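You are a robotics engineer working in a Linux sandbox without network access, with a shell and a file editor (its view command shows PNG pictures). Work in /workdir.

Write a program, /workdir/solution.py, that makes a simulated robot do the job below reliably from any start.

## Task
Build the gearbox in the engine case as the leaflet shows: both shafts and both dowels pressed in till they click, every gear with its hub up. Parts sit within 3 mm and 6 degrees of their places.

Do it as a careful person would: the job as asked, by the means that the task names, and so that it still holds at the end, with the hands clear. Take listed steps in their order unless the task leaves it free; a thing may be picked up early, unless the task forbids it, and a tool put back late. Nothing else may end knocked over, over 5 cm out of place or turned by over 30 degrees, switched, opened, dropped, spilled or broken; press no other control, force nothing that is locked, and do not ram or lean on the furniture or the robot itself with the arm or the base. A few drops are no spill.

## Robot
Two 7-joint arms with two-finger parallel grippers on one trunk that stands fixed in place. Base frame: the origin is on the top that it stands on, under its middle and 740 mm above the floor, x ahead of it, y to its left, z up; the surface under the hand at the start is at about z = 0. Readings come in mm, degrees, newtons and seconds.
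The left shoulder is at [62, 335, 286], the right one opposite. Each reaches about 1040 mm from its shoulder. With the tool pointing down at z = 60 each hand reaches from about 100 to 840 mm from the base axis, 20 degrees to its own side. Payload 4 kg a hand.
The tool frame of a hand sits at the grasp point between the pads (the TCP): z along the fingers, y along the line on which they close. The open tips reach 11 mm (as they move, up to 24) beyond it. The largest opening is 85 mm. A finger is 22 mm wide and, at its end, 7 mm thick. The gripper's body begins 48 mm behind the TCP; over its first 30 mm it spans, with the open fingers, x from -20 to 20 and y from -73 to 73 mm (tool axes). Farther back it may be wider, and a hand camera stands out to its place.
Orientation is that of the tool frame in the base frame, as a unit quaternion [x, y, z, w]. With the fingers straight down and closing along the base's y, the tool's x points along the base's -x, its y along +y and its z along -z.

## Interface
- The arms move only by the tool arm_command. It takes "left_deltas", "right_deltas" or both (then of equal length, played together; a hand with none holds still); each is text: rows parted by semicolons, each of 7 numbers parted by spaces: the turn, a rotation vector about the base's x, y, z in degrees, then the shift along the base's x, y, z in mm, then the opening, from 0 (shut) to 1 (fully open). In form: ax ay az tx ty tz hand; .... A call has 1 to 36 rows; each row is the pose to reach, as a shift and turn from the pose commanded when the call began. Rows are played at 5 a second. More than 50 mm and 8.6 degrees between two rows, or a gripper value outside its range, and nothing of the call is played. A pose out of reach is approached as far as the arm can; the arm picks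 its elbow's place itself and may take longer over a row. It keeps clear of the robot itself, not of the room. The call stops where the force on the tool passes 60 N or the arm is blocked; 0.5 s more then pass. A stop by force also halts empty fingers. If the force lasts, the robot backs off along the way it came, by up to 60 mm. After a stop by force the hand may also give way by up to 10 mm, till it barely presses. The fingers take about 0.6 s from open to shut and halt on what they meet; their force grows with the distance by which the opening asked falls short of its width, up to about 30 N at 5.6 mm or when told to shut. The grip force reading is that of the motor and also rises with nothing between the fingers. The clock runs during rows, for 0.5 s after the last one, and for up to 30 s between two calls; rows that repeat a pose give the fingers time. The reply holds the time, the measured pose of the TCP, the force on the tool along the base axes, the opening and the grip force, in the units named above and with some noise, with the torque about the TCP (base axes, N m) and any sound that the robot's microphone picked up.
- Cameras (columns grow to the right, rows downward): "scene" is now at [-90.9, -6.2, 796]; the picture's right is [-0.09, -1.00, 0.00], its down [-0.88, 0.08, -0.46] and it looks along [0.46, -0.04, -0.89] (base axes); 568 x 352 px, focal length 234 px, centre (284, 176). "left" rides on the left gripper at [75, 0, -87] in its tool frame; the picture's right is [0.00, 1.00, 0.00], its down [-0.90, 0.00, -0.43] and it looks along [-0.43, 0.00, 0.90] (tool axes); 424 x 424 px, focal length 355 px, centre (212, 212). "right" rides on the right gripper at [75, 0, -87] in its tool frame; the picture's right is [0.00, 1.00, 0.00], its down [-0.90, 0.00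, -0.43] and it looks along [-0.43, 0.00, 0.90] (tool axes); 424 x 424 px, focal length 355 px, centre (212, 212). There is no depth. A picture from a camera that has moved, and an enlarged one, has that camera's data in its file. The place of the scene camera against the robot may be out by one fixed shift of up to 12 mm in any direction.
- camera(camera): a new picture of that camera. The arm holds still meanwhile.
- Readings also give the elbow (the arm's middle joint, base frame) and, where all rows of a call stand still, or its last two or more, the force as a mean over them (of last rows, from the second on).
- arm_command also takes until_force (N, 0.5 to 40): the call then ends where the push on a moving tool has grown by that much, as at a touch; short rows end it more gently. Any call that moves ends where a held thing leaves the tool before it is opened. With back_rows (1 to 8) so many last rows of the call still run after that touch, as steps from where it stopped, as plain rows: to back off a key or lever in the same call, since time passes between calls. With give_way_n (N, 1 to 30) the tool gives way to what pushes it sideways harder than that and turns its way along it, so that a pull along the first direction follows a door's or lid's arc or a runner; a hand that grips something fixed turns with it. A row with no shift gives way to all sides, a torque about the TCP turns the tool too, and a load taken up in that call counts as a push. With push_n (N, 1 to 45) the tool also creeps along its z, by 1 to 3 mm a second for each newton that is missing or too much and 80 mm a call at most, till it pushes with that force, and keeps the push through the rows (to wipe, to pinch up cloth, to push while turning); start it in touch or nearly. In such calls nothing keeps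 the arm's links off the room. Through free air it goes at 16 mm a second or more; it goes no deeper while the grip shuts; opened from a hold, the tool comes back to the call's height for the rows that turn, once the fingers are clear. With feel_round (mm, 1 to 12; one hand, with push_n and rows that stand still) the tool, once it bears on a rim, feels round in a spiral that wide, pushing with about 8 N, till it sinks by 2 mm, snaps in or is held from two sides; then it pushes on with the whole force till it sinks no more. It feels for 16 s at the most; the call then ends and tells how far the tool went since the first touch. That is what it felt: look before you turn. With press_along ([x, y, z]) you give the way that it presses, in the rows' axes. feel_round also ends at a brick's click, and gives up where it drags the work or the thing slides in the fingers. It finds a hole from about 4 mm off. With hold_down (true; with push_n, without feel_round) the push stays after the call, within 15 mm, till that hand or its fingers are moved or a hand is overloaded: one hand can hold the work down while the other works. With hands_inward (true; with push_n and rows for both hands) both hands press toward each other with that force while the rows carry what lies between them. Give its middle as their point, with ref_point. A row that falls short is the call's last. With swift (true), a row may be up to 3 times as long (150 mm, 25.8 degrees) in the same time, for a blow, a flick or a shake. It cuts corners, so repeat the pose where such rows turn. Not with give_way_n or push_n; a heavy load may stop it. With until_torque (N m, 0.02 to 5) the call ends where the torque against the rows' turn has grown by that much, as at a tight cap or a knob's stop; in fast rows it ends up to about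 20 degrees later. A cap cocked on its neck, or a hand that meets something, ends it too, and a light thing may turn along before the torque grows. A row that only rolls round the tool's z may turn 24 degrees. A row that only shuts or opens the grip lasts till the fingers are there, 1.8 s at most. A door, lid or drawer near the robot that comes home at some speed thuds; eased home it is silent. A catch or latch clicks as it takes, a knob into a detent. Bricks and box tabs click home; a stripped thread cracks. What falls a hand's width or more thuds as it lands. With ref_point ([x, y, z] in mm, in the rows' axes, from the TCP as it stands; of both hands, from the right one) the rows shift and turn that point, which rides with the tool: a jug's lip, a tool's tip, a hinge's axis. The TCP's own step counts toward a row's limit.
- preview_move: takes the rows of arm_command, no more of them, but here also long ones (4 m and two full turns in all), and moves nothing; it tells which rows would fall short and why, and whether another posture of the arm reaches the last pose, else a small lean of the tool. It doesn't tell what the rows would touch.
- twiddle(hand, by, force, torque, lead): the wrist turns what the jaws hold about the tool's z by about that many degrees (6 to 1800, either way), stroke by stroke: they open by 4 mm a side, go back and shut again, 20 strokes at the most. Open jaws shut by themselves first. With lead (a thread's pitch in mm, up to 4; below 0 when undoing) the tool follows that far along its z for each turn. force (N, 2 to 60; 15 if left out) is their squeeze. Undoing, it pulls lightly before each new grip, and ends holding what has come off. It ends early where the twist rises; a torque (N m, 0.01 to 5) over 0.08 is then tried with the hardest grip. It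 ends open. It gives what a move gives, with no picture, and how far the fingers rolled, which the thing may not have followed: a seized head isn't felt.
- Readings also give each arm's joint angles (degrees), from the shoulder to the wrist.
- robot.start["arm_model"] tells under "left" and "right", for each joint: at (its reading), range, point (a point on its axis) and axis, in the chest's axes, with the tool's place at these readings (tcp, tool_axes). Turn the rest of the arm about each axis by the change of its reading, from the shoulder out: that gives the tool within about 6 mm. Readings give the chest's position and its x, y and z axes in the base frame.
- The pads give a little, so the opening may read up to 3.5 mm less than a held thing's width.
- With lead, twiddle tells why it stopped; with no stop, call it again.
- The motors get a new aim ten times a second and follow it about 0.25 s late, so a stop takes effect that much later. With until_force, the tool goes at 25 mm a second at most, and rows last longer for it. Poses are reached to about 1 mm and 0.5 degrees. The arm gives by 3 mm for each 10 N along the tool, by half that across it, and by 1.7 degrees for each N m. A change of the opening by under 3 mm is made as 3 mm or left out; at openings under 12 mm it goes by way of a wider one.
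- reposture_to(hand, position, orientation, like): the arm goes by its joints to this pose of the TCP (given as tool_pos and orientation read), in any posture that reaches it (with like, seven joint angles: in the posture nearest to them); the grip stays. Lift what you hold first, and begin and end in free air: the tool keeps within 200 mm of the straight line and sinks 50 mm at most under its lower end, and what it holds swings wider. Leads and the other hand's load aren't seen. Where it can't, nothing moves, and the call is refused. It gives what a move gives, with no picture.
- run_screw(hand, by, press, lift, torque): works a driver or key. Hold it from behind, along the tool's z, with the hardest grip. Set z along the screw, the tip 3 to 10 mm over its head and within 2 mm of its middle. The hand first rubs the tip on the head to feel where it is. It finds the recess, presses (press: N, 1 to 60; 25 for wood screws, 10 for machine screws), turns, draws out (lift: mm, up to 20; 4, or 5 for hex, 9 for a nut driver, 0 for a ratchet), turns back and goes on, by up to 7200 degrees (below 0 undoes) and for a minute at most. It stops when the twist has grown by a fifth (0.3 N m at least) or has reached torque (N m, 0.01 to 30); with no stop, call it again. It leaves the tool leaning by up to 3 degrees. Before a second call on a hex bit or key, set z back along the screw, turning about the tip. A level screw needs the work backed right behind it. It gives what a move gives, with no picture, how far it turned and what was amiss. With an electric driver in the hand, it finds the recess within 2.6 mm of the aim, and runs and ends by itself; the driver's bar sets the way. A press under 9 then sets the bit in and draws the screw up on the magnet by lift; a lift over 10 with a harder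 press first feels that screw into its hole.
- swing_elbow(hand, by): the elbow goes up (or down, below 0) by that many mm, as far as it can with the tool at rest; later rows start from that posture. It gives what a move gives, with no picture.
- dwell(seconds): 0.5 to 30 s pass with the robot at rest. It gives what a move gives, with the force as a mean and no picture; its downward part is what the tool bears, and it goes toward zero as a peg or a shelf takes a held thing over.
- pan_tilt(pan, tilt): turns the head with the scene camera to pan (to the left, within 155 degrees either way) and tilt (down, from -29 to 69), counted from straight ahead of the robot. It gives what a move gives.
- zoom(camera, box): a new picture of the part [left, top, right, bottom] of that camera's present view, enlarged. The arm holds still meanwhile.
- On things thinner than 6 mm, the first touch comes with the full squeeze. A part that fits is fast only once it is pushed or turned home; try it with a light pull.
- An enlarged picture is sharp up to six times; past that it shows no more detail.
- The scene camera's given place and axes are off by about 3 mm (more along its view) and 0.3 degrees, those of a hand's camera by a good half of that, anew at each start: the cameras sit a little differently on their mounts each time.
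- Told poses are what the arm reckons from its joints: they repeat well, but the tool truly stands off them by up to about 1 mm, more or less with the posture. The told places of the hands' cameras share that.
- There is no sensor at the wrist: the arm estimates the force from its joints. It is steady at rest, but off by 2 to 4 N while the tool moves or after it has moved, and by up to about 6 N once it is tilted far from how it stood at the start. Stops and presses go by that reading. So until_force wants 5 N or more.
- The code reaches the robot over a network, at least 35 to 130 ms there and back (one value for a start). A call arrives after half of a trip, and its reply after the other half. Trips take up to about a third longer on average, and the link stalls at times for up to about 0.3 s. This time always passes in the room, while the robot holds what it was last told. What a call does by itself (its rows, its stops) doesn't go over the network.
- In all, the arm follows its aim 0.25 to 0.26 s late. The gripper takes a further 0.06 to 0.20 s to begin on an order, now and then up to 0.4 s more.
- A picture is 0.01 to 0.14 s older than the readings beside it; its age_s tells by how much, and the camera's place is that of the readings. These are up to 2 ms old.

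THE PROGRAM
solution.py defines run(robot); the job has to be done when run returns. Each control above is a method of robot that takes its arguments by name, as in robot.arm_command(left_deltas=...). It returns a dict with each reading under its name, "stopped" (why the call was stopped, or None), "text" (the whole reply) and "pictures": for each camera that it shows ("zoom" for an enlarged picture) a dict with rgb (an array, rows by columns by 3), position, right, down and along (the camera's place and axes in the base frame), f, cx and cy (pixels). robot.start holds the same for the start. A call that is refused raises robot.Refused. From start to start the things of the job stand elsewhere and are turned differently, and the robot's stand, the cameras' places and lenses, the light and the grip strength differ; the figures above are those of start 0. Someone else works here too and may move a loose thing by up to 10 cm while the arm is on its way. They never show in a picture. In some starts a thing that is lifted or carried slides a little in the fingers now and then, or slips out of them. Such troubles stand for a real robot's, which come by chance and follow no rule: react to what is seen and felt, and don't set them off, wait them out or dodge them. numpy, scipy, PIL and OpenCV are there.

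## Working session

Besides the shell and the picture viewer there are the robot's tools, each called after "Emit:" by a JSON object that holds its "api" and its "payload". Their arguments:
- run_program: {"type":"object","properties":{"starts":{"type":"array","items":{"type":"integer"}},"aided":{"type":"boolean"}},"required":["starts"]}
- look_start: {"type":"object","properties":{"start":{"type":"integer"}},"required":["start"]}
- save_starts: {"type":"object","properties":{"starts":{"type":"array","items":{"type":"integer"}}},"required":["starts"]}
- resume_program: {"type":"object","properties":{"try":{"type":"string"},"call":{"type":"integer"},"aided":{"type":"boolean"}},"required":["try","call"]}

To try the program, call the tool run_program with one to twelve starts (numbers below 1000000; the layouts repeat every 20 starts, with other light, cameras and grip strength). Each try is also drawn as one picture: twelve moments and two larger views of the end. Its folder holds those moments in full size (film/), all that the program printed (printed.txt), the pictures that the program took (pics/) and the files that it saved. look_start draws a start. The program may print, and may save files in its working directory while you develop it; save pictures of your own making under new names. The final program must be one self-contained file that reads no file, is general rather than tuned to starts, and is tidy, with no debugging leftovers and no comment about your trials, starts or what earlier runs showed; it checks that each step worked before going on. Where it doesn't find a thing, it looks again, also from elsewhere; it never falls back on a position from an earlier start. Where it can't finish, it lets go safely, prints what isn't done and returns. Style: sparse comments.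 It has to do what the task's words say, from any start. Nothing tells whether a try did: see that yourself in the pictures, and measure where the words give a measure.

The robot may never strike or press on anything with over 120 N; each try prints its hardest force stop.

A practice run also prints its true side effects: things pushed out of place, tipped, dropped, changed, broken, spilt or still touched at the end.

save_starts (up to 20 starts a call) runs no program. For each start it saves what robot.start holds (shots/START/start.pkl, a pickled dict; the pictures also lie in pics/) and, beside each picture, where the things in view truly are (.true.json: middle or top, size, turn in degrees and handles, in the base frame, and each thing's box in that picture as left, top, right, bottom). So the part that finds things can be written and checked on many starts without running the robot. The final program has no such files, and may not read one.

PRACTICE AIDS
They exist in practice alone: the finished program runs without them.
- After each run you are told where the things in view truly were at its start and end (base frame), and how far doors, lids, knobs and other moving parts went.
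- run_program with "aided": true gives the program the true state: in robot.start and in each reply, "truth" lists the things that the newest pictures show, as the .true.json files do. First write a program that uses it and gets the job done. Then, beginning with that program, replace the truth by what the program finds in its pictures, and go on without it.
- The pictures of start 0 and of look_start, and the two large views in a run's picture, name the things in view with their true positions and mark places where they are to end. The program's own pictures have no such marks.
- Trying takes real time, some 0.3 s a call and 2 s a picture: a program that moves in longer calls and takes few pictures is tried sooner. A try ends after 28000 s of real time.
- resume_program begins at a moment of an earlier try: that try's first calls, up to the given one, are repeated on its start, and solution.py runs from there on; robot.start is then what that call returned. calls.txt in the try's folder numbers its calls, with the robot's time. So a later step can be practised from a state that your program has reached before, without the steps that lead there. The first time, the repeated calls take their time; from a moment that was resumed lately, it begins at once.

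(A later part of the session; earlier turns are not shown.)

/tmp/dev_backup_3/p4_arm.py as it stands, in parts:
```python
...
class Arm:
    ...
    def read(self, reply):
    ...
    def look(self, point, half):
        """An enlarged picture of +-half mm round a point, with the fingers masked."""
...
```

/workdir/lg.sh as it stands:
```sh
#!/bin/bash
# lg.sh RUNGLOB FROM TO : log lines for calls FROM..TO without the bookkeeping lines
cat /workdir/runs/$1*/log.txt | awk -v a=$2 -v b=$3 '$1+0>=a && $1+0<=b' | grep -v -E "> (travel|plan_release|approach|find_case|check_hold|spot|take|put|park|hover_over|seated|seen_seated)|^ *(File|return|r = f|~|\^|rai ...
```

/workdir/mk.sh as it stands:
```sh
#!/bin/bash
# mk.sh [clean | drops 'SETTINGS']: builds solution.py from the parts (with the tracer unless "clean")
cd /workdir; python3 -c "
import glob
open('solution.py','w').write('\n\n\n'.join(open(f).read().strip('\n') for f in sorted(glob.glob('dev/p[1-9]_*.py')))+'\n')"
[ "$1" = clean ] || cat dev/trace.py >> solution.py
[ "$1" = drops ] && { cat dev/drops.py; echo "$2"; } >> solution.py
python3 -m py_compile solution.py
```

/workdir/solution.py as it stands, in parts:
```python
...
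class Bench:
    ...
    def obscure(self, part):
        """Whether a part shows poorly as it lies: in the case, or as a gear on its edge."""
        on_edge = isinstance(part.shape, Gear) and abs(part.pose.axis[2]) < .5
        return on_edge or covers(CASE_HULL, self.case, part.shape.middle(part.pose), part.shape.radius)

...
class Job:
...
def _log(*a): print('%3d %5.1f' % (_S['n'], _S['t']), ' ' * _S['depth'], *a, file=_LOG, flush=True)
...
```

```bash
cd /workdir && grep -h "find.*161\.\|find.*16[0-3]\.. -32" runs/056_*/log.txt | head; cat > /tmp/marg.py <<'E'
import glob,re,collections,numpy as np
S=collections.defaultdict(list)
for f in sorted(glob.glob('/workdir/runs/03[4-9]*/log.txt')+glob.glob('/workdir/runs/05[5-9]*/log.txt')):
    L=open(f).read().split('\n'); stack=[]
    for i,l in enumerate(L):
        m=re.match(r'\s*(\d+)\s+[\d.]+( +)([>~]) (\w+) ?(.*)',l)
        if not m: continue
        depth=len(m[2])
        stack=[s for s in stack if s[0]<depth]
        if m[3]=='>': stack.append((depth,m[4],m[5].strip())); continue
        part=next((s[2] for s in stack if s[1]=='advance'),'')
        kind=re.sub(r'.*(black gear|silver gear|bush|dowel|shaft)',r'\1',part)
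        if stack and stack[-1][1] in ('take','check_hold','seen_seated','find_case'):
            S[stack[-1][1],kind if stack[-1][1]!='find_case' else ''].append((float(m[5].split()[0]),f.split('/')[-2],int(m[1])))
for k,v in sorted(S.items()):
    best={}
    for s,r,n in v: best[r,n]=max(best.get((r,n),-1),s)
    v=sorted((s,r[:3]+r[9:],n) for (r,n),s in best.items())
    print(k,len(v),np.percentile([x[0] for x in v],[5,50]).round(2),v[:7])
E
python3 /tmp/marg.py
```

```text
141 243.8       ~ find 0.67 [ 160.7 -320.8   13.9] moved [ 0.8 -0.8 -2.4] tilt 32.2
141 243.8       ~ find 0.66 [ 161.3 -320.6   15. ] moved [-3.6 -2.  -9.9] tilt 32.3
140 233.8       ~ find 0.68 [ 160.5 -321.6   14.5] moved [ 0.3  0.2 -1.7] tilt 32.1
140 233.8       ~ find 0.67 [ 160.6 -321.6   14.6] moved [ -4.7  -1.1 -10.1] tilt 32.2
140 233.8       ~ find 0.67 [ 160.6 -321.6   14.6] moved [5.4 1.6 6.9] tilt 32.2
140 246.4       ~ find 0.58 [ 160.9 -320.4   13.7] moved [-2.5  1.4 -2.8] tilt 32.2
140 246.4       ~ find 0.57 [ 161.2 -320.3   14.3] moved [ -7.2   0.2 -10.7] tilt 32.3
('check_hold', 'black gear') 181 [0.58 0.7 ] [(0.51, '038132', 142), (0.51, '055214', 114), (0.53, '038130', 165), (0.53, '038139', 114), (0.54, '035119', 114), (0.55, '038134', 160), (0.56, '039150', 183)]
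('check_hold', 'bush') 61 [0.85 0.91] [(0.82, '056165', 250), (0.82, '056205', 243), (0.82, '056225', 228), (0.85, '035125', 222), (0.85, '039145', 225), (0.86, '034111', 236), (0.86, '038134', 230)]
('check_hold', 'dowel') 245 [0.72 0.85] [(0.62, '035123', 377), (0.64, '038133', 353), (0.66, '034110', 325), (0.68, '036121', 332), (0.68, '055231', 279), (0.68, '056225', 272), (0.69, '038133', 291)]
('check_hold', 'shaft') 130 [0.53 0.7 ] [(0.46, '035123', 56), (0.47, '034118', 62), (0.48, '034118', 35), (0.51, '034118', 44), (0.51, '056185', 55), (0.53, '034118', 53), (0.53, '039151', 58)]
('check_hold', 'silver gear') 243 [0.65 0.74] [(0.58, '056185', 74), (0.59, '035123', 98), (0.59, '038130', 90), (0.61, '034110', 89), (0.61, '055230', 89), (0.62, '034114', 75), (0.62, '035119', 75)]
('find_case', '') 849 [0.6  0.82] [(-0.01, '034112', 23), (0.07, '038130', 24), (0.11, '038130', 227), (0.11, '038135', 24), (0.13, '038134', 23), (0.19, '055227', 23), (0.2, '038139', 23)]
('seen_seated', '') 6 [-0.02  0.15] [(-0.06, '039147', 195), (0.12, '055225', 223), (0.13, '039147', 200), (0.17, '055225', 218), (0.3, '038131', 428), (0.31, '038131', 422)]
('seen_seated', 'black gear') 181 [0.62 0.79] [(0.47, '039131', 124), (0.55, '034114', 118), (0.56, '035119', 119), (0.6, '039152', 129), (0.61, '034113', 140), (0.61, '038133', 121), (0.61, '038139', 119)]
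('seen_seated', 'bush') 60 [0.81 0.96] [(0.79, '039142', 224), (0.81, '034112', 232), (0.81, '035122', 226), (0.81, '036127', 232), (0.81, '038132', 257), (0.81, '038137', 225), (0.82, '034103', 228)]
('seen_seated', 'silver gear') 243 [0.71 0.83] [(0.63, '039150', 114), (0.67, '034102', 104), (0.67, '038140', 101), (0.68, '034114', 100), (0.68, '055214', 101), (0.69, '034115', 84), (0.7, '034112', 151)]
('take', 'black gear') 195 [0.56 0.84] [(0.0, '034110', 156), (-0.0, '055225', 174), (0.01, '035123', 168), (0.01, '038132', 114), (0.04, '055225', 258), (0.23, '055225', 197), (0.48, '034106', 119)]
('take', 'bush') 62 [0.87 0.94] [(0.01, '039144', 215), (0.85, '038131', 243), (0.85, '039151', 218), (0.87, '035119', 219), (0.87, '035123', 261), (0.88, '034110', 242), (0.88, '034116', 234)]
('take', 'dowel') 292 [0.71 0.89] [(0.01, '034115', 297), (0.03, '055229', 269), (0.05, '035118', 244), (0.52, '038130', 298), (0.54, '034110', 262), (0.54, '055230', 243), (0.55, '039150', 258)]
('take', 'shaft') 125 [0.79 0.84] [(0.47, '034118', 28), (0.75, '035123', 29), (0.75, '056185', 28), (0.76, '038135', 33), (0.78, '038135', 51), (0.78, '055228', 29), (0.79, '039146', 33)]
('take', 'silver gear') 249 [0.71 0.87] [(0.01, '039150', 79), (0.61, '035123', 213), (0.64, '034103', 170), (0.65, '039143', 171), (0.68, '038130', 80), (0.68, '039152', 141), (0.7, '034116', 71)]
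```

```bash
cd /workdir && for r in 055_start227 034_start112 038_start130; do ./lg.sh $r 19 25 | grep -E "refine|case|rep|arm"; echo; done; python3 - <<'E'
import glob,re
n=0
for f in sorted(glob.glob('/workdir/runs/03[4-9]*/log.txt')+glob.glob('/workdir/runs/05[5-9]*/log.txt')):
    L=open(f).read().split('\n')
    i=next((i for i,l in enumerate(L) if '> align' in l),None)
    if i is None: continue
    out=[re.sub(r'\s+',' ',l) for l in L[i:i+22] if '~ refine' in l and float(l.split()[0])<27][:2]
    if float(out[0].split()[4])<.72: print(f.split('/')[-2],out)
    n+=1
print(n)
E
```

```text
 20 52.3 . rep r [ 306.8 -360.8 270.5] az58 t0.3 F [ 1.5 1.3 -0.4] w 85.3 
 21 55.1 . rep r [ 294. -101.8 242.6] az135 t0.3 F [ 1.3 -0.1 1.1] w 85.3 
 22 56.1 . arm r [ 294.2 -102.3 242.8] az135 t0.3 F [ 1.4 -0.3 1.2] w 85.3 
 23 56.1 ~ refine 0.19 [ 281.9 -112.3 27.2] moved [-2. -0.4 0.2] tilt 0.0
 24 56.1 ~ refine 0.86 [ 274.9 -113.8 27. ] moved [ 0.6 0.3 -0. ] tilt 0.0
 24 56.1 ~ refine 0.87 [ 274.9 -113.9 26.6] moved [ 0.1 -0.1 -0.4] tilt 0.0
 24 56.1 case [ 274.9 -113.9 14. ] scene [ -3.9 -3.1 -10.2] lens [array([ 75.8, -0.7, -87.7]), array([ 75.2, -0.9, -87.7])]
 25 59.9 . arm r [ 390.3 -282.9 184.4] az75 t0.2 F [ 0.7 0.8 -0.3] w 50.4 

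 20 48.3 . rep r [ 346.1 -363. 279.7] az57 t0.5 F [-3.5 -0.7 -0.4] w 85.2 
 21 51.6 . rep r [345.2 -41.5 242.1] az135 t0.1 F [ 0.2 -0.1 0.4] w 85.2 
 22 52.6 . arm r [345.4 -41.9 242.3] az135 t0.1 F [ 0.3 -0.2 0.4] w 85.2 
 23 52.6 ~ refine -0.01 [334.1 -51.1 26.7] moved [-0.9 0.1 -0.3] tilt 0.0
 24 52.6 ~ refine 0.87 [325.7 -61.2 27. ] moved [ 1.1 0.9 -0. ] tilt 0.0
 24 52.6 ~ refine 0.88 [325.8 -61.2 26.9] moved [ 0. -0.1 -0.1] tilt 0.0
 25 56.4 . arm r [ 477.2 -201.6 225.5] az90 t0.1 F [-0.8 2. 1.3] w 85.2 

 20 47.3 . rep r [ 259.4 -320.2 199.7] az0 t0.3 F [ 0.4 -0.5 0.1] w 85.2 
 21 50.5 . rep r [ 381.6 -146.5 241.7] az75 t0.2 F [ 0.6 -0.4 -0.4] w 85.2 
 22 53.6 . rep r [346.2 104.1 241.9] az150 t0.1 F [ 0.5 0.4 -0.6] w 85.2 
 23 54.6 . arm r [346.5 103.8 242.2] az150 t0.2 F [0.8 0.4 0.4] w 85.2 
 24 54.6 ~ refine 0.07 [333.1 91.4 27.3] moved [-1. 0.3 0.3] tilt 0.0
 25 54.6 ~ refine 0.87 [323.7 87.5 27. ] moved [ 1.2 0.9 -0. ] tilt 0.0
 25 54.6 ~ refine 0.88 [323.8 87.5 26.6] moved [ 0.1 -0. -0.3] tilt 0.0

034_start106 [' 24 51.4 ~ refine 0.43 [278. 34.7 25.5] moved [-0.7 0.5 -1.5] tilt 0.0', ' 25 51.4 ~ refine 0.84 [275.6 38.1 27. ] moved [ 0.3 0.6 -0. ] tilt 0.0']
034_start110 [' 24 54.6 ~ refine 0.39 [320.9 89.6 26.7] moved [ 0.9 -0.2 -0.3] tilt 0.0', ' 25 54.6 ~ refine 0.86 [325.5 87.9 27. ] moved [ 0.3 0.5 -0. ] tilt 0.0']
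034_start112 [' 23 52.6 ~ refine -0.01 [334.1 -51.1 26.7] moved [-0.9 0.1 -0.3] tilt 0.0', ' 24 52.6 ~ refine 0.87 [325.7 -61.2 27. ] moved [ 1.1 0.9 -0. ] tilt 0.0']
034_start113 [' 23 48.2 ~ refine 0.47 [328.3 -62.3 25.8] moved [-1.2 -0. -1.2] tilt 0.0', ' 24 48.2 ~ refine 0.86 [325.1 -61.3 27. ] moved [ 1.3 0.2 -0. ] tilt 0.0']
034_start115 [' 24 55.3 ~ refine 0.32 [329.5 39.1 27. ] moved [-1.3 -0.4 -0. ] tilt 0.0', ' 25 55.3 ~ refine 0.82 [324.3 38.2 27. ] moved [ 1.2 0.3 -0. ] tilt 0.0']
034_start116 [' 24 49.4 ~ refine 0.26 [331.9 37.3 26.9] moved [-1.6 -0.1 -0.1] tilt 0.0', ' 25 49.4 ~ refine 0.88 [325.9 38.2 27. ] moved [ 0.8 0.1 -0. ] tilt 0.0']
034_start118 [' 23 56.0 ~ refine 0.60 [274.6 -66. 23.1] moved [ 0.3 0.6 -3.9] tilt 0.0']
035_start120 [' 23 45.9 ~ refine 0.35 [330.4 -62. 27. ] moved [-1.8 -0.1 0. ] tilt 0.0', ' 24 45.9 ~ refine 0.88 [325.3 -61.7 27. ] moved [ 0.3 0.4 -0. ] tilt 0.0']
035_start121 [' 23 44.4 ~ refine 0.57 [327.2 -60.6 26.9] moved [-1.8 -0.7 -0.1] tilt 0.0', ' 24 44.4 ~ refine 0.87 [325.2 -61.6 27. ] moved [ 0.8 0.5 -0. ] tilt 0.0']
035_start122 [' 24 52.0 ~ refine 0.47 [327.4 35.6 24.6] moved [-0.7 0.2 -2.4] tilt 0.0', ' 25 52.0 ~ refine 0.86 [325. 38. 27.] moved [ 1.3 0.1 -0. ] tilt 0.0']
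035_start123 [' 23 48.3 ~ refine 0.30 [279.5 -57.1 27.2] moved [-1.8 -1.6 0.2] tilt 0.0', ' 24 48.3 ~ refine 0.86 [276. -61.8 27. ] moved [ 1.1 0.7 -0. ] tilt 0.0']
035_start124 [' 23 39.3 ~ refine 0.42 [325.1 -57.3 26.8] moved [ 0.4 -0.7 -0.2] tilt 0.0', ' 24 39.3 ~ refine 0.85 [325.9 -61.5 27. ] moved [ 0.7 1. -0. ] tilt 0.0']
035_start125 [' 23 45.7 ~ refine 0.37 [278.7 -10.6 26.9] moved [-1.2 -0.3 -0.1] tilt 0.0', ' 24 45.7 ~ refine 0.84 [274.2 -12.1 27. ] moved [ 0.8 0.4 -0. ] tilt 0.0']
035_start126 [' 24 50.5 ~ refine 0.52 [274.5 36. 25.2] moved [ 1.1 0.5 -1.8] tilt 0.0', ' 25 50.5 ~ refine 0.85 [276.1 38.4 27. ] moved [ 0.3 0.4 -0. ] tilt 0.0']
035_start127 [' 23 56.8 ~ refine 0.53 [ 277. -109.6 27.7] moved [-1.4 -0.6 0.7] tilt 0.0', ' 24 56.8 ~ refine 0.88 [ 275.4 -111.8 27. ] moved [ 0.3 0.2 -0. ] tilt 0.0']
035_start128 [' 24 47.9 ~ refine 0.49 [276.3 34.7 24.6] moved [ 0.2 0.6 -2.4] tilt 0.0', ' 25 47.9 ~ refine 0.87 [275.5 38.4 27. ] moved [ 0.8 0.9 -0. ] tilt 0.0']
035_start129 [' 23 46.0 ~ refine 0.32 [327.3 -67.2 26.3] moved [-1. 1.2 -0.7] tilt 0.0', ' 24 46.0 ~ refine 0.86 [324.9 -62. 27. ] moved [ 1.1 0.7 -0. ] tilt 0.0']
036_start121 [' 23 44.6 ~ refine 0.54 [327.5 -60.5 27.5] moved [-1.5 -0.5 0.5] tilt 0.0', ' 24 44.6 ~ refine 0.87 [325.4 -62.2 27. ] moved [ 0.9 0.9 -0. ] tilt 0.0']
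036_start127 [' 23 55.7 ~ refine 0.50 [ 277.2 -109.3 27.4] moved [-1.1 -0.4 0.4] tilt 0.0', ' 24 55.7 ~ refine 0.87 [ 275.3 -111.9 27. ] moved [ 1.2 1. -0. ] tilt 0.0']
038_start130 [' 24 54.6 ~ refine 0.07 [333.1 91.4 27.3] moved [-1. 0.3 0.3] tilt 0.0', ' 25 54.6 ~ refine 0.87 [323.7 87.5 27. ] moved [ 1.2 0.9 -0. ] tilt 0.0']
038_start131 [' 23 49.9 ~ refine 0.33 [278.4 -66. 26.3] moved [-1.4 0.8 -0.7] tilt 0.0', ' 24 49.9 ~ refine 0.87 [274.6 -62.2 27. ] moved [ 1.2 0.3 -0. ] tilt 0.0']
038_start132 [' 23 50.0 ~ refine 0.43 [328. -58. 26.7] moved [-0.7 -1. -0.3] tilt 0.0', ' 24 50.0 ~ refine 0.87 [326.4 -62.3 27. ] moved [ 0.4 0.7 -0. ] tilt 0.0']
038_start134 [' 23 46.5 ~ refine 0.13 [331.8 -60.3 26.9] moved [-1.8 -0.2 -0.1] tilt 0.0', ' 24 46.5 ~ refine 0.87 [324. -61.6 27. ] moved [ 0.9 0.6 -0. ] tilt 0.0']
038_start135 [' 24 55.9 ~ refine 0.11 [332.3 42.4 27.2] moved [-1.5 -0.1 0.2] tilt 0.0', ' 25 55.9 ~ refine 0.85 [324.9 38.4 27. ] moved [ 0.6 1.1 -0. ] tilt 0.0']
038_start139 [' 23 47.9 ~ refine 0.20 [280.8 -67.4 25.4] moved [-1.4 0.4 -1.6] tilt 0.0', ' 24 47.9 ~ refine 0.87 [275.2 -62.5 27. ] moved [ 0.6 -0.1 -0. ] tilt 0.0']
038_start141 [' 23 41.9 ~ refine 0.22 [329.8 -56.1 27.8] moved [-1.7 -1.1 0.8] tilt 0.0', ' 24 41.9 ~ refine 0.87 [325.2 -61.3 27. ] moved [ 0.3 0.7 -0. ] tilt 0.0']
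039_start131 [' 23 49.2 ~ refine 0.36 [278.4 -65.9 26.4] moved [-1.5 0.9 -0.6] tilt 0.0', ' 24 49.2 ~ refine 0.87 [274.6 -62.3 27. ] moved [ 1.2 0.2 -0. ] tilt 0.0']
039_start143 [' 23 47.0 ~ refine 0.38 [280. -60.6 26.6] moved [-1.2 -0.5 -0.4] tilt 0.0', ' 24 47.0 ~ refine 0.87 [275.4 -61.4 27. ] moved [ 0.6 0.2 -0. ] tilt 0.0']
039_start144 [' 23 40.7 ~ refine 0.36 [327.1 -67.1 26.8] moved [-0.8 1.3 -0.2] tilt 0.0', ' 24 40.7 ~ refine 0.87 [325.5 -62. 27. ] moved [ 0.3 0.8 -0. ] tilt 0.0']
039_start145 [' 23 59.7 ~ refine 0.21 [281.8 -10.5 27.4] moved [-1.9 -0.1 0.4] tilt 0.0', ' 24 59.7 ~ refine 0.86 [275.4 -11.5 27. ] moved [ 1.1 0.2 -0. ] tilt 0.0']
039_start146 [' 24 50.1 ~ refine 0.25 [281.1 35.9 26.3] moved [-1.4 0. -0.7] tilt 0.0', ' 25 50.1 ~ refine 0.88 [274.6 37.5 27. ] moved [ 1.3 0.3 -0. ] tilt 0.0']
039_start147 [' 23 59.6 ~ refine 0.35 [ 277.9 -117.1 26.5] moved [-0.7 1. -0.5] tilt 0.0', ' 24 59.6 ~ refine 0.84 [ 276. -112.1 27. ] moved [ 0.7 0.8 -0. ] tilt 0.0']
039_start148 [' 24 47.5 ~ refine 0.63 [275.9 38. 25.7] moved [-2.3 0.2 -1.3] tilt 0.0', ' 25 47.5 ~ refine 0.86 [274.6 38.5 27. ] moved [0.9 1. 0. ] tilt 0.0']
039_start151 [' 23 45.5 ~ refine 0.45 [277.5 -58.2 27.4] moved [-0.4 -0.5 0.4] tilt 0.0', ' 24 45.5 ~ refine 0.83 [276.4 -62. 27. ] moved [ 1. 0.8 -0. ] tilt 0.0']
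039_start152 [' 23 48.0 ~ refine 0.48 [321.1 -61.7 26. ] moved [ 0.8 0.2 -1. ] tilt 0.0', ' 24 48.0 ~ refine 0.87 [324.4 -60.4 27. ] moved [ 0.8 0.9 -0. ] tilt 0.0']
055_start214 [' 23 41.1 ~ refine 0.55 [326. -59.9 27.2] moved [-1.4 -0.7 0.2] tilt 0.0', ' 24 41.1 ~ refine 0.84 [323.9 -61.7 27. ] moved [ 1. 0.7 -0. ] tilt 0.0']
055_start227 [' 23 56.1 ~ refine 0.19 [ 281.9 -112.3 27.2] moved [-2. -0.4 0.2] tilt 0.0', ' 24 56.1 ~ refine 0.86 [ 274.9 -113.8 27. ] moved [ 0.6 0.3 -0. ] tilt 0.0']
055_start230 [' 24 65.1 ~ refine 0.46 [327.7 88.5 25.9] moved [-1.3 -0.1 -1.1] tilt 0.0', ' 25 65.1 ~ refine 0.87 [324.4 88.9 27. ] moved [ 1. 0.9 -0. ] tilt 0.0']
055_start231 [' 23 63.8 ~ refine 0.46 [277.8 -65.5 25.1] moved [-0.6 0.5 -1.9] tilt 0.0', ' 24 63.8 ~ refine 0.87 [276.1 -61.7 27. ] moved [ 0.2 0.8 -0. ] tilt 0.0']
056_start165 [' 23 45.6 ~ refine 0.20 [282.3 -13.4 26. ] moved [-1.4 -0.1 -1. ] tilt 0.0', ' 24 45.6 ~ refine 0.87 [275. -11.6 27. ] moved [ 1.4 0.2 -0. ] tilt 0.0']
62
```

```bash
cd /workdir && cat > dev/blind.py <<'E'

# ======================= spoiled first looks (development only) =======================
_spot, _blinded = Job.spot, set()
def _blind(self, part):
    if part.name not in _blinded and not self.bench.obscure(part) and (hash(round(part.pose.p[0], 1)) % 10) < BLIND:
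        _blinded.add(part.name); look, n = self.arm.look, [0]; arm = self.arm
        def spoiled(*a):
            p = look(*a); n[0] += 1
            if n[0] <= 2: p.rgb[:] = 128
            return p
        arm.look = spoiled; _log('BLINDED'); _S['troubles'].append('%d:blind %s' % (_S['n'], part.name[:14]))
        try: return _spot(self, part)
        finally: del arm.look
    return _spot(self, part)
Job.spot = _blind
E
./mk.sh drops 'SEED=3; IN_CASE=.5; FLIP=0; BLIND=3; DROP_CHANCE=dict(Gear=.25, Tube=.3, Dowel=.4, Shaft=0)'; cat dev/blind.py >> solution.py; python3 -m py_compile solution.py; grep -n "def look" -A22 dev/p4_arm.py
```

```text
193:    def look(self, point, half):
194-        """An enlarged picture of +-half mm round a point, with the fingers masked."""
195-        local, size = self.pose.local(point), np.array(self.lens.rgb.shape[1::-1])
196-        reach = np.clip(half * self.lens.density(local), size.min() / 12, size.min() / 2)
197-        corner = np.clip(self.lens.project(local) - reach, 0, size - 2 * reach)
198-        reply = self.robot.zoom(camera=self.side, box=np.r_[corner, corner + 2 * reach].tolist())
199-        picture = Picture.of(reply['pictures']['zoom'])
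200-        picture.pose = self.pose @ self.lens.pose
201-        pad, links = finger(self.width)
202-        knuckle = np.vstack([pad[pad[:, 2] == pad[:, 2].min()], block((-15, 15), (12, 30), (-62, -58))])
203-        for body, side in product((pad, links, knuckle), (1, -1)):
204-            picture.hide(self.pose.at(body * [1, side, 1]))
205-        return picture
```

Emit:
{"api": "run_program", "payload": {"starts": [159,160,161,162,163,164,166,167], "aided": true}}

```text
start 159: the program ran to its end; ended at 917 s after 497 calls; force stops 0; side effects: none; picture: runs/057_start159/film.png
truly, at the start (base frame, mm): largest silver gear middle [208.0, 175.0, 20.0], turned -15.0 degrees; small black gear middle [446.0, -137.0, 8.0], turned 51.0 degrees; large silver gear middle [253.0, 274.0, 20.0], turned 116.0 degrees; middle black gear middle [191.0, -313.0, 20.0], turned -18.0 degrees; small silver gear middle [354.0, 164.0, 20.0], turned 73.0 degrees; large black gear middle [134.0, -133.0, 8.0], turned 170.0 degrees; smallest silver gear middle [142.0, 252.0, 8.0], turned 105.0 degrees; bronze bush middle [418.0, -365.0, 18.0], turned 115.0 degrees; black main shaft middle [390.0, -230.0, 71.0], turned -90.0 degrees; silver countershaft middle [390.0, -290.0, 71.0], turned -90.0 degrees; hollow dowel middle [407.0, -164.0, 17.0], turned 49.0 degrees; hollow dowel middle [444.0, 122.0, 5.0], turned -107.0 degrees; gearbox leaflet middle [575.0, -40.0, 133.0], turned -90.0 degrees; gearbox parts board middle [300.0, -40.0, 15.0], turned -90.0 degrees; left engine case middle [271.0, -40.0, 27.0], turned -90.0 degrees; orange shop t-shirt middle [358.0, 533.0, 44.0], its own corners (two of the hem, then the upper outer ends) [[350.0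, 627.0, 3.0], [376.0, 523.0, 2.0], [229.0, 614.0, 12.0], [417.0, 602.0, 1.0]], the middle of its top edge [326.0, 423.0, 5.0], 12% lying open
truly, at the end (base frame, mm): largest silver gear middle [275.0, -103.0, 44.0], turned -56.0 degrees; large silver gear middle [275.0, -103.0, 60.0], turned 144.0 degrees; small silver gear middle [275.0, -103.0, 76.0], turned 73.0 degrees; large black gear middle [275.0, -62.0, 92.0], turned -115.0 degrees; smallest silver gear middle [275.0, -103.0, 92.0], turned 29.0 degrees; bronze bush middle [275.0, -103.0, 105.0], turned -6.0 degrees; black main shaft middle [275.0, -62.0, 75.0], turned -60.0 degrees; silver countershaft middle [275.0, -103.0, 75.0], turned -30.0 degrees; hollow dowel middle [318.0, -136.0, 41.0], turned -166.0 degrees; orange shop t-shirt middle [358.0, 533.0, 44.0], its own corners (two of the hem, then the upper outer ends) [[350.0, 627.0, 3.0], [376.0, 523.0, 2.0], [229.0, 614.0, 12.0], [417.0, 602.0, 1.0]], the middle of its top edge [326.0, 423.0, 5.0], 12% lying open
fitted 12, 497 calls, sim 917 s, real 606 s ['63:blind largest silver', '91:blind large silver g', '127:small black gear slipped out', '141:blind small black ge', '160:drop small black ge', '160:dropped', '226:blind middle black g', '260:blind smallest silve', '328:drop bronze bush', '328:dropped', '378:drop first dowel', '378:dropped', '445:blind second dowel']

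start 160: the program ran to its end; ended at 561 s after 297 calls; force stops 0; side effects: none; picture: runs/057_start160/film.png
truly, at the start (base frame, mm): largest silver gear middle [201.0, 300.0, 15.0], turned 144.0 degrees; small black gear middle [457.0, -138.0, 20.0], turned -168.0 degrees; large silver gear middle [341.0, 234.0, 20.0], turned -17.0 degrees; middle black gear middle [275.0, -330.0, 20.0], turned -90.0 degrees; small silver gear middle [441.0, 57.0, 20.0], turned 95.0 degrees; large black gear middle [200.0, -289.0, 14.0], turned -86.0 degrees; smallest silver gear middle [233.0, 156.0, 20.0], turned 115.0 degrees; bronze bush middle [297.0, -424.0, 6.0], turned 160.0 degrees; black main shaft middle [440.0, -230.0, 71.0], turned -90.0 degrees; silver countershaft middle [440.0, -290.0, 71.0], turned -90.0 degrees; hollow dowel middle [499.0, 59.0, 5.0], turned 135.0 degrees; hollow dowel middle [420.0, -115.0, 17.0], turned -4.0 degrees; left engine case middle [321.0, -40.0, 27.0], turned -90.0 degrees; gearbox parts board middle [350.0, -40.0, 15.0], turned -90.0 degrees; gearbox leaflet middle [625.0, -40.0, 133.0], turned -90.0 degrees
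truly, at the end (base frame, mm): largest silver gear middle [325.0, -103.0, 44.0], turned 110.0 degrees; small black gear middle [325.0, -62.0, 60.0], turned 174.0 degrees; large silver gear middle [325.0, -103.0, 60.0], turned -89.0 degrees; middle black gear middle [325.0, -61.0, 76.0], turned 45.0 degrees; small silver gear middle [325.0, -103.0, 76.0], turned -141.0 degrees; large black gear middle [200.0, -289.0, 14.0], turned -86.0 degrees; smallest silver gear middle [362.0, 6.0, 37.0], turned -135.0 degrees; bronze bush middle [297.0, -424.0, 6.0], turned 160.0 degrees; black main shaft middle [325.0, -62.0, 75.0], turned -76.0 degrees; silver countershaft middle [325.0, -103.0, 75.0], turned -76.0 degrees; hollow dowel middle [499.0, 59.0, 5.0], turned 135.0 degrees; hollow dowel middle [420.0, -115.0, 17.0], turned -4.0 degrees; left engine case middle [321.0, -40.0, 27.0], turned -90.0 degrees; gearbox parts board middle [350.0, -40.0, 15.0], turned -90.0 degrees; gearbox leaflet middle [625.0, -40.0, 133.0], turned -90.0 degrees; orange shop t-shirt middle [407.0, 533.0, 44.0], its own corners (two of the hem, then the upper outer ends) [[399.0, 627.0, 3.0], [426.0, 523.0, 2.0], [279.0, 614.0, 12.0], [467.0, 602.0, 1.0]], the middle of its top edge [376.0, 423.0, 5.0], 12% lying open
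<run_path>.Abort: too many troubles
fitted 7, 297 calls, sim 560 s, real 466 s ['24:blind black main sha', '142:drop small silver g', '142:dropped', '179:blind middle black g', '218:drop smallest silve', '218:dropped', '239:smallest silver gear is not where it was', '266:no way to take smallest silver gear', '282:no way to take smallest silver gear', '297:no way to take smallest silver gear']

start 161: the program ran to its end; ended at 981 s after 565 calls; force stops 0; side effects: none; picture: runs/057_start161/film.png
truly, at the start (base frame, mm): largest silver gear middle [223.0, 175.0, 20.0], turned -73.0 degrees; small black gear middle [384.0, -223.0, 20.0], turned -66.0 degrees; large silver gear middle [427.0, 305.0, 20.0], turned 36.0 degrees; middle black gear middle [185.0, -326.0, 8.0], turned -21.0 degrees; small silver gear middle [475.0, 84.0, 20.0], turned -78.0 degrees; large black gear middle [180.0, -84.0, 8.0], turned 13.0 degrees; smallest silver gear middle [269.0, 288.0, 20.0], turned -101.0 degrees; bronze bush middle [245.0, -422.0, 6.0], turned -161.0 degrees; black main shaft middle [440.0, -230.0, 71.0], turned -90.0 degrees; silver countershaft middle [440.0, -290.0, 71.0], turned -90.0 degrees; hollow dowel middle [461.0, -137.0, 17.0], turned 101.0 degrees; hollow dowel middle [424.0, -31.0, 18.0], turned -73.0 degrees; gearbox leaflet middle [618.0, -31.0, 133.0], turned -90.0 degrees; gearbox parts board middle [350.0, -40.0, 15.0], turned -90.0 degrees; left engine case middle [321.0, -40.0, 27.0], turned -90.0 degrees
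truly, at the end (base frame, mm): largest silver gear middle [325.0, -103.0, 44.0], turned -117.0 degrees; large silver gear middle [325.0, -103.0, 60.0], turned 15.0 degrees; small silver gear middle [325.0, -103.0, 76.0], turned -55.0 degrees; large black gear middle [325.0, -62.0, 92.0], turned -63.0 degrees; smallest silver gear middle [325.0, -103.0, 92.0], turned -164.0 degrees; bronze bush middle [325.0, -103.0, 105.0], turned -113.0 degrees; black main shaft middle [325.0, -62.0, 75.0], turned -60.0 degrees; silver countershaft middle [325.0, -103.0, 75.0], turned -45.0 degrees; hollow dowel middle [368.0, -136.0, 41.0], turned 138.0 degrees; hollow dowel middle [291.0, 47.0, 41.0], turned 140.0 degrees; orange shop t-shirt middle [407.0, 533.0, 44.0], its own corners (two of the hem, then the upper outer ends) [[399.0, 627.0, 3.0], [426.0, 523.0, 2.0], [279.0, 614.0, 12.0], [467.0, 602.0, 1.0]], the middle of its top edge [376.0, 423.0, 5.0], 12% lying open
fitted 12, 564 calls, sim 981 s, real 609 s ['92:large silver gear slipped out', '135:drop small black ge', '135:dropped', '156:blind small black ge', '211:small silver gear slipped out', '226:blind small silver g', '246:drop small silver g', '246:dropped', '267:small silver gear slipped out', '328:blind smallest silve', '348:drop smallest silve', '348:dropped', '414:drop bronze bush', '414:dropped', '446:blind first dowel']

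start 162: the program ran to its end; ended at 928 s after 527 calls; force stops 0; side effects: none; picture: runs/057_start162/film.png
truly, at the start (base frame, mm): largest silver gear middle [237.0, 308.0, 20.0], turned 127.0 degrees; small black gear middle [475.0, 150.0, 20.0], turned 147.0 degrees; large silver gear middle [296.0, 426.0, 15.0], turned -55.0 degrees; middle black gear middle [196.0, -278.0, 8.0], turned -45.0 degrees; small silver gear middle [457.0, 35.0, 20.0], turned 3.0 degrees; large black gear middle [180.0, -62.0, 8.0], turned -147.0 degrees; smallest silver gear middle [197.0, 181.0, 8.0], turned 133.0 degrees; bronze bush middle [476.0, -248.0, 18.0], turned -88.0 degrees; black main shaft middle [440.0, -130.0, 71.0], turned -90.0 degrees; silver countershaft middle [440.0, -190.0, 71.0], turned -90.0 degrees; hollow dowel middle [290.0, 199.0, 17.0], turned 53.0 degrees; hollow dowel middle [411.0, 203.0, 17.0], turned 169.0 degrees; left engine case middle [321.0, 60.0, 27.0], turned -90.0 degrees; gearbox parts board middle [350.0, 60.0, 15.0], turned -90.0 degrees; gearbox leaflet middle [616.0, 7.0, 133.0], turned -91.0 degrees
truly, at the end (base frame, mm): largest silver gear middle [325.0, -3.0, 44.0], turned 158.0 degrees; small black gear middle [325.0, 38.0, 60.0], turned 116.0 degrees; large silver gear middle [325.0, -3.0, 60.0], turned 105.0 degrees; small silver gear middle [325.0, -3.0, 76.0], turned -12.0 degrees; large black gear middle [325.0, 39.0, 92.0], turned 139.0 degrees; smallest silver gear middle [325.0, -2.0, 92.0], turned 48.0 degrees; black main shaft middle [325.0, 38.0, 75.0], turned -89.0 degrees; hollow dowel middle [352.0, 147.0, 24.0], turned 30.0 degrees; hollow dowel middle [291.0, 147.0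, 41.0], turned -80.0 degrees; left engine case middle [321.0, 60.0, 27.0], turned -90.0 degrees; gearbox parts board middle [350.0, 60.0, 15.0], turned -90.0 degrees; gearbox leaflet middle [616.0, 7.0, 133.0], turned -91.0 degrees
<run_path>.Abort: too many troubles
fitted 11, 527 calls, sim 928 s, real 620 s ['26:blind black main sha', '53:blind silver counter', '81:blind largest silver', '193:blind smallest silve', '210:smallest silver gear slipped out', '274:drop bronze bush', '274:dropped', '326:drop first dowel', '326:dropped', '356:drop first dowel', '356:dropped', '370:blind first dowel', '382:first dowel has been moved', '455:drop second dowel', '455:dropped', '478:second dowel is not between fingers', '495:no way to take second dowel', '512:no way to take second dowel', '527:no way to take second dowel']

start 163: the program ran to its end; ended at 912 s after 517 calls; force stops 0; side effects: none; picture: runs/057_start163/film.png
truly, at the start (base frame, mm): largest silver gear middle [127.0, 121.0, 8.0], turned 13.0 degrees; small black gear middle [248.0, -228.0, 20.0], turned -175.0 degrees; large silver gear middle [405.0, 318.0, 17.0], turned 160.0 degrees; middle black gear middle [205.0, -357.0, 20.0], turned -38.0 degrees; small silver gear middle [313.0, 138.0, 20.0], turned -112.0 degrees; large black gear middle [150.0, -121.0, 14.0], turned -84.0 degrees; smallest silver gear middle [149.0, 266.0, 8.0], turned 57.0 degrees; bronze bush middle [271.0, -373.0, 18.0], turned 36.0 degrees; black main shaft middle [390.0, -230.0, 71.0], turned -90.0 degrees; silver countershaft middle [390.0, -290.0, 71.0], turned -90.0 degrees; hollow dowel middle [364.0, 109.0, 17.0], turned -90.0 degrees; hollow dowel middle [429.0, -157.0, 17.0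], turned -159.0 degrees; left engine case middle [271.0, -40.0, 27.0], turned -90.0 degrees; gearbox parts board middle [300.0, -40.0, 15.0], turned -90.0 degrees; gearbox leaflet middle [565.0, -91.0, 133.0], turned -90.0 degrees
truly, at the end (base frame, mm): largest silver gear middle [276.0, -103.0, 44.0], turned -21.0 degrees; large silver gear middle [275.0, -103.0, 60.0], turned 91.0 degrees; small silver gear middle [275.0, -103.0, 76.0], turned -107.0 degrees; large black gear middle [276.0, -62.0, 92.0], turned 6.0 degrees; smallest silver gear middle [275.0, -103.0, 92.0], turned 130.0 degrees; black main shaft middle [275.0, -62.0, 75.0], turned -61.0 degrees; hollow dowel middle [318.0, -136.0, 41.0], turned 92.0 degrees; hollow dowel middle [241.0, 47.0, 41.0], turned 159.0 degrees; orange shop t-shirt middle [357.0, 533.0, 44.0], its own corners (two of the hem, then the upper outer ends) [[349.0, 627.0, 3.0], [376.0, 523.0, 2.0], [229.0, 614.0, 12.0], [417.0, 602.0, 1.0]], the middle of its top edge [326.0, 423.0, 5.0], 12% lying open
fitted 12, 517 calls, sim 912 s, real 574 s ['87:blind large silver g', '108:large silver gear slipped out', '145:small black gear slipped out', '188:drop small silver g', '188:dropped', '222:blind middle black g', '282:blind large black ge', '307:blind bronze bush', '324:bronze bush slipped out', '362:blind first dowel', '391:drop first dowel', '391:dropped', '446:blind second dowel', '483:second dowel slipped out']

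start 164: the program ran to its end; ended at 881 s after 470 calls; force stops 0; side effects: none; picture: runs/057_start164/film.png
truly, at the start (base frame, mm): largest silver gear middle [235.0, 286.0, 20.0], turned -122.0 degrees; small black gear middle [449.0, 34.0, 20.0], turned 32.0 degrees; large silver gear middle [430.0, 296.0, 20.0], turned -16.0 degrees; middle black gear middle [183.0, -326.0, 8.0], turned 73.0 degrees; small silver gear middle [469.0, 101.0, 20.0], turned 113.0 degrees; large black gear middle [199.0, -107.0, 14.0], turned -139.0 degrees; smallest silver gear middle [191.0, 185.0, 8.0], turned -30.0 degrees; bronze bush middle [203.0, -418.0, 6.0], turned 160.0 degrees; black main shaft middle [440.0, -230.0, 71.0], turned -90.0 degrees; silver countershaft middle [440.0, -290.0, 71.0], turned -90.0 degrees; hollow dowel middle [310.0, 118.0, 17.0], turned 146.0 degrees; hollow dowel middle [501.0, 177.0, 5.0], turned 177.0 degrees; left engine case middle [321.0, -40.0, 27.0], turned -90.0 degrees; gearbox parts board middle [350.0, -40.0, 15.0], turned -90.0 degrees; gearbox leaflet middle [621.0, 4.0, 133.0], turned -87.0 degrees
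truly, at the end (base frame, mm): largest silver gear middle [325.0, -103.0, 44.0], turned -153.0 degrees; small black gear middle [325.0, -62.0, 60.0], turned 64.0 degrees; large silver gear middle [326.0, -103.0, 60.0], turned -169.0 degrees; small silver gear middle [325.0, -103.0, 76.0], turned 97.0 degrees; large black gear middle [325.0, -62.0, 92.0], turned 175.0 degrees; smallest silver gear middle [325.0, -103.0, 92.0], turned -104.0 degrees; black main shaft middle [325.0, -62.0, 75.0], turned -30.0 degrees; hollow dowel middle [368.0, -136.0, 41.0], turned -94.0 degrees; hollow dowel middle [291.0, 47.0, 41.0], turned -44.0 degrees; orange shop t-shirt middle [408.0, 533.0, 44.0], its own corners (two of the hem, then the upper outer ends) [[400.0, 627.0, 3.0], [426.0, 523.0, 2.0], [279.0, 614.0, 12.0], [467.0, 602.0, 1.0]], the middle of its top edge [376.0, 423.0, 5.0], 12% lying open
fitted 12, 469 calls, sim 881 s, real 579 s ['25:blind black main sha', '52:blind silver counter', '103:blind large silver g', '123:drop large silver g', '123:dropped', '199:blind middle black g', '268:drop large black ge', '268:dropped', '304:blind bronze bush', '351:blind first dowel', '410:second dowel has been moved']

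start 166: the program ran to its end; ended at 983 s after 515 calls; force stops 0; side effects: none; picture: runs/057_start166/film.png
truly, at the start (base frame, mm): largest silver gear middle [175.0, 319.0, 20.0], turned 154.0 degrees; small black gear middle [439.0, 88.0, 15.0], turned 49.0 degrees; large silver gear middle [200.0, 437.0, 8.0], turned -54.0 degrees; middle black gear middle [194.0, -245.0, 20.0], turned 138.0 degrees; small silver gear middle [423.0, 176.0, 20.0], turned 103.0 degrees; large black gear middle [121.0, -70.0, 8.0], turned 12.0 degrees; smallest silver gear middle [134.0, 196.0, 8.0], turned 145.0 degrees; bronze bush middle [351.0, -172.0, 18.0], turned 95.0 degrees; black main shaft middle [390.0, -130.0, 71.0], turned -90.0 degrees; silver countershaft middle [390.0, -190.0, 71.0], turned -90.0 degrees; hollow dowel middle [392.0, 229.0, 17.0], turned -38.0 degrees; hollow dowel middle [422.0, -162.0, 17.0], turned 177.0 degrees; gearbox leaflet middle [575.0, 47.0, 133.0], turned -88.0 degrees; gearbox parts board middle [300.0, 60.0, 15.0], turned -90.0 degrees; left engine case middle [271.0, 60.0, 27.0], turned -90.0 degrees; orange shop t-shirt middle [357.0, 633.0, 44.0], its own corners (two of the hem, then the upper outer ends) [[349.0, 727.0, 3.0], [376.0, 623.0, 2.0], [229.0, 714.0, 12.0], [417.0, 702.0, 1.0]], the middle of its top edge [325.0, 523.0, 5.0], 12% lying open
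truly, at the end (base frame, mm): largest silver gear middle [275.0, -3.0, 44.0], turned -60.0 degrees; small black gear middle [275.0, 38.0, 60.0], turned 99.0 degrees; large silver gear middle [275.0, -3.0, 60.0], turned 126.0 degrees; small silver gear middle [275.0, -3.0, 76.0], turned 104.0 degrees; large black gear middle [275.0, 39.0, 92.0], turned 33.0 degrees; smallest silver gear middle [275.0, -3.0, 92.0], turned 86.0 degrees; black main shaft middle [275.0, 38.0, 75.0], turned -91.0 degrees; hollow dowel middle [241.0, 147.0, 41.0], turned 163.0 degrees; hollow dowel middle [318.0, -36.0, 41.0], turned -17.0 degrees; orange shop t-shirt middle [357.0, 633.0, 44.0], its own corners (two of the hem, then the upper outer ends) [[349.0, 727.0, 3.0], [376.0, 623.0, 2.0], [229.0, 714.0, 12.0], [417.0, 702.0, 1.0]], the middle of its top edge [325.0, 523.0, 5.0], 12% lying open
fitted 12, 515 calls, sim 983 s, real 633 s ['29:blind black main sha', '91:drop largest silver', '91:dropped', '132:largest silver gear is not where it was', '183:blind large silver g', '263:drop middle black g', '263:dropped', '336:drop large black ge', '336:dropped', '417:blind first dowel', '483:blind second dowel']

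start 167: the program ran to its end; ended at 714 s after 370 calls; force stops 0; side effects: none; picture: runs/057_start167/film.png
truly, at the start (base frame, mm): largest silver gear middle [133.0, 68.0, 8.0], turned 101.0 degrees; small black gear middle [414.0, -190.0, 20.0], turned -126.0 degrees; large silver gear middle [341.0, 222.0, 20.0], turned 113.0 degrees; middle black gear middle [175.0, -357.0, 20.0], turned 16.0 degrees; small silver gear middle [378.0, 114.0, 20.0], turned -121.0 degrees; large black gear middle [153.0, -131.0, 15.0], turned 56.0 degrees; smallest silver gear middle [202.0, 193.0, 20.0], turned 81.0 degrees; bronze bush middle [378.0, -438.0, 18.0], turned 7.0 degrees; black main shaft middle [390.0, -280.0, 71.0], turned -90.0 degrees; silver countershaft middle [390.0, -340.0, 71.0], turned -90.0 degrees; hollow dowel middle [427.0, -55.0, 17.0], turned 134.0 degrees; gearbox leaflet middle [561.0, -59.0, 133.0], turned -88.0 degrees; left engine case middle [271.0, -90.0, 27.0], turned -90.0 degrees; gearbox parts board middle [300.0, -90.0, 15.0], turned -90.0 degrees
truly, at the end (base frame, mm): largest silver gear middle [275.0, -153.0, 44.0], turned 40.0 degrees; small black gear middle [276.0, -112.0, 60.0], turned -151.0 degrees; large silver gear middle [276.0, -153.0, 60.0], turned 63.0 degrees; middle black gear middle [276.0, -112.0, 76.0], turned 45.0 degrees; small silver gear middle [276.0, -153.0, 76.0], turned -121.0 degrees; large black gear middle [276.0, -112.0, 92.0], turned 144.0 degrees; smallest silver gear middle [276.0, -153.0, 92.0], turned -60.0 degrees; bronze bush middle [275.0, -43.0, 38.0], turned 124.0 degrees; black main shaft middle [275.0, -112.0, 75.0], turned -91.0 degrees; silver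 countershaft middle [276.0, -153.0, 75.0], turned -14.0 degrees; hollow dowel middle [255.0, -270.0, 17.0], turned 105.0 degrees; hollow dowel middle [427.0, -55.0, 17.0], turned 134.0 degrees; left engine case middle [271.0, -90.0, 27.0], turned -90.0 degrees; gearbox parts board middle [300.0, -90.0, 15.0], turned -90.0 degrees; gearbox leaflet middle [561.0, -59.0, 133.0], turned -88.0 degrees; orange shop t-shirt middle [358.0, 483.0, 44.0], its own corners (two of the hem, then the upper outer ends) [[350.0, 577.0, 3.0], [376.0, 473.0, 2.0], [229.0, 564.0, 12.0], [417.0, 552.0, 1.0]], the middle of its top edge [326.0, 373.0, 5.0], 12% lying open
<run_path>.Abort: too many troubles
fitted 9, 370 calls, sim 714 s, real 476 s ['25:blind black main sha', '75:blind largest silver', '103:blind large silver g', '149:drop small black ge', '149:dropped', '180:blind small silver g', '246:drop smallest silve', '246:dropped', '322:drop bronze bush', '322:dropped', '340:no way to take bronze bush', '355:no way to take bronze bush', '370:no way to take bronze bush']
```

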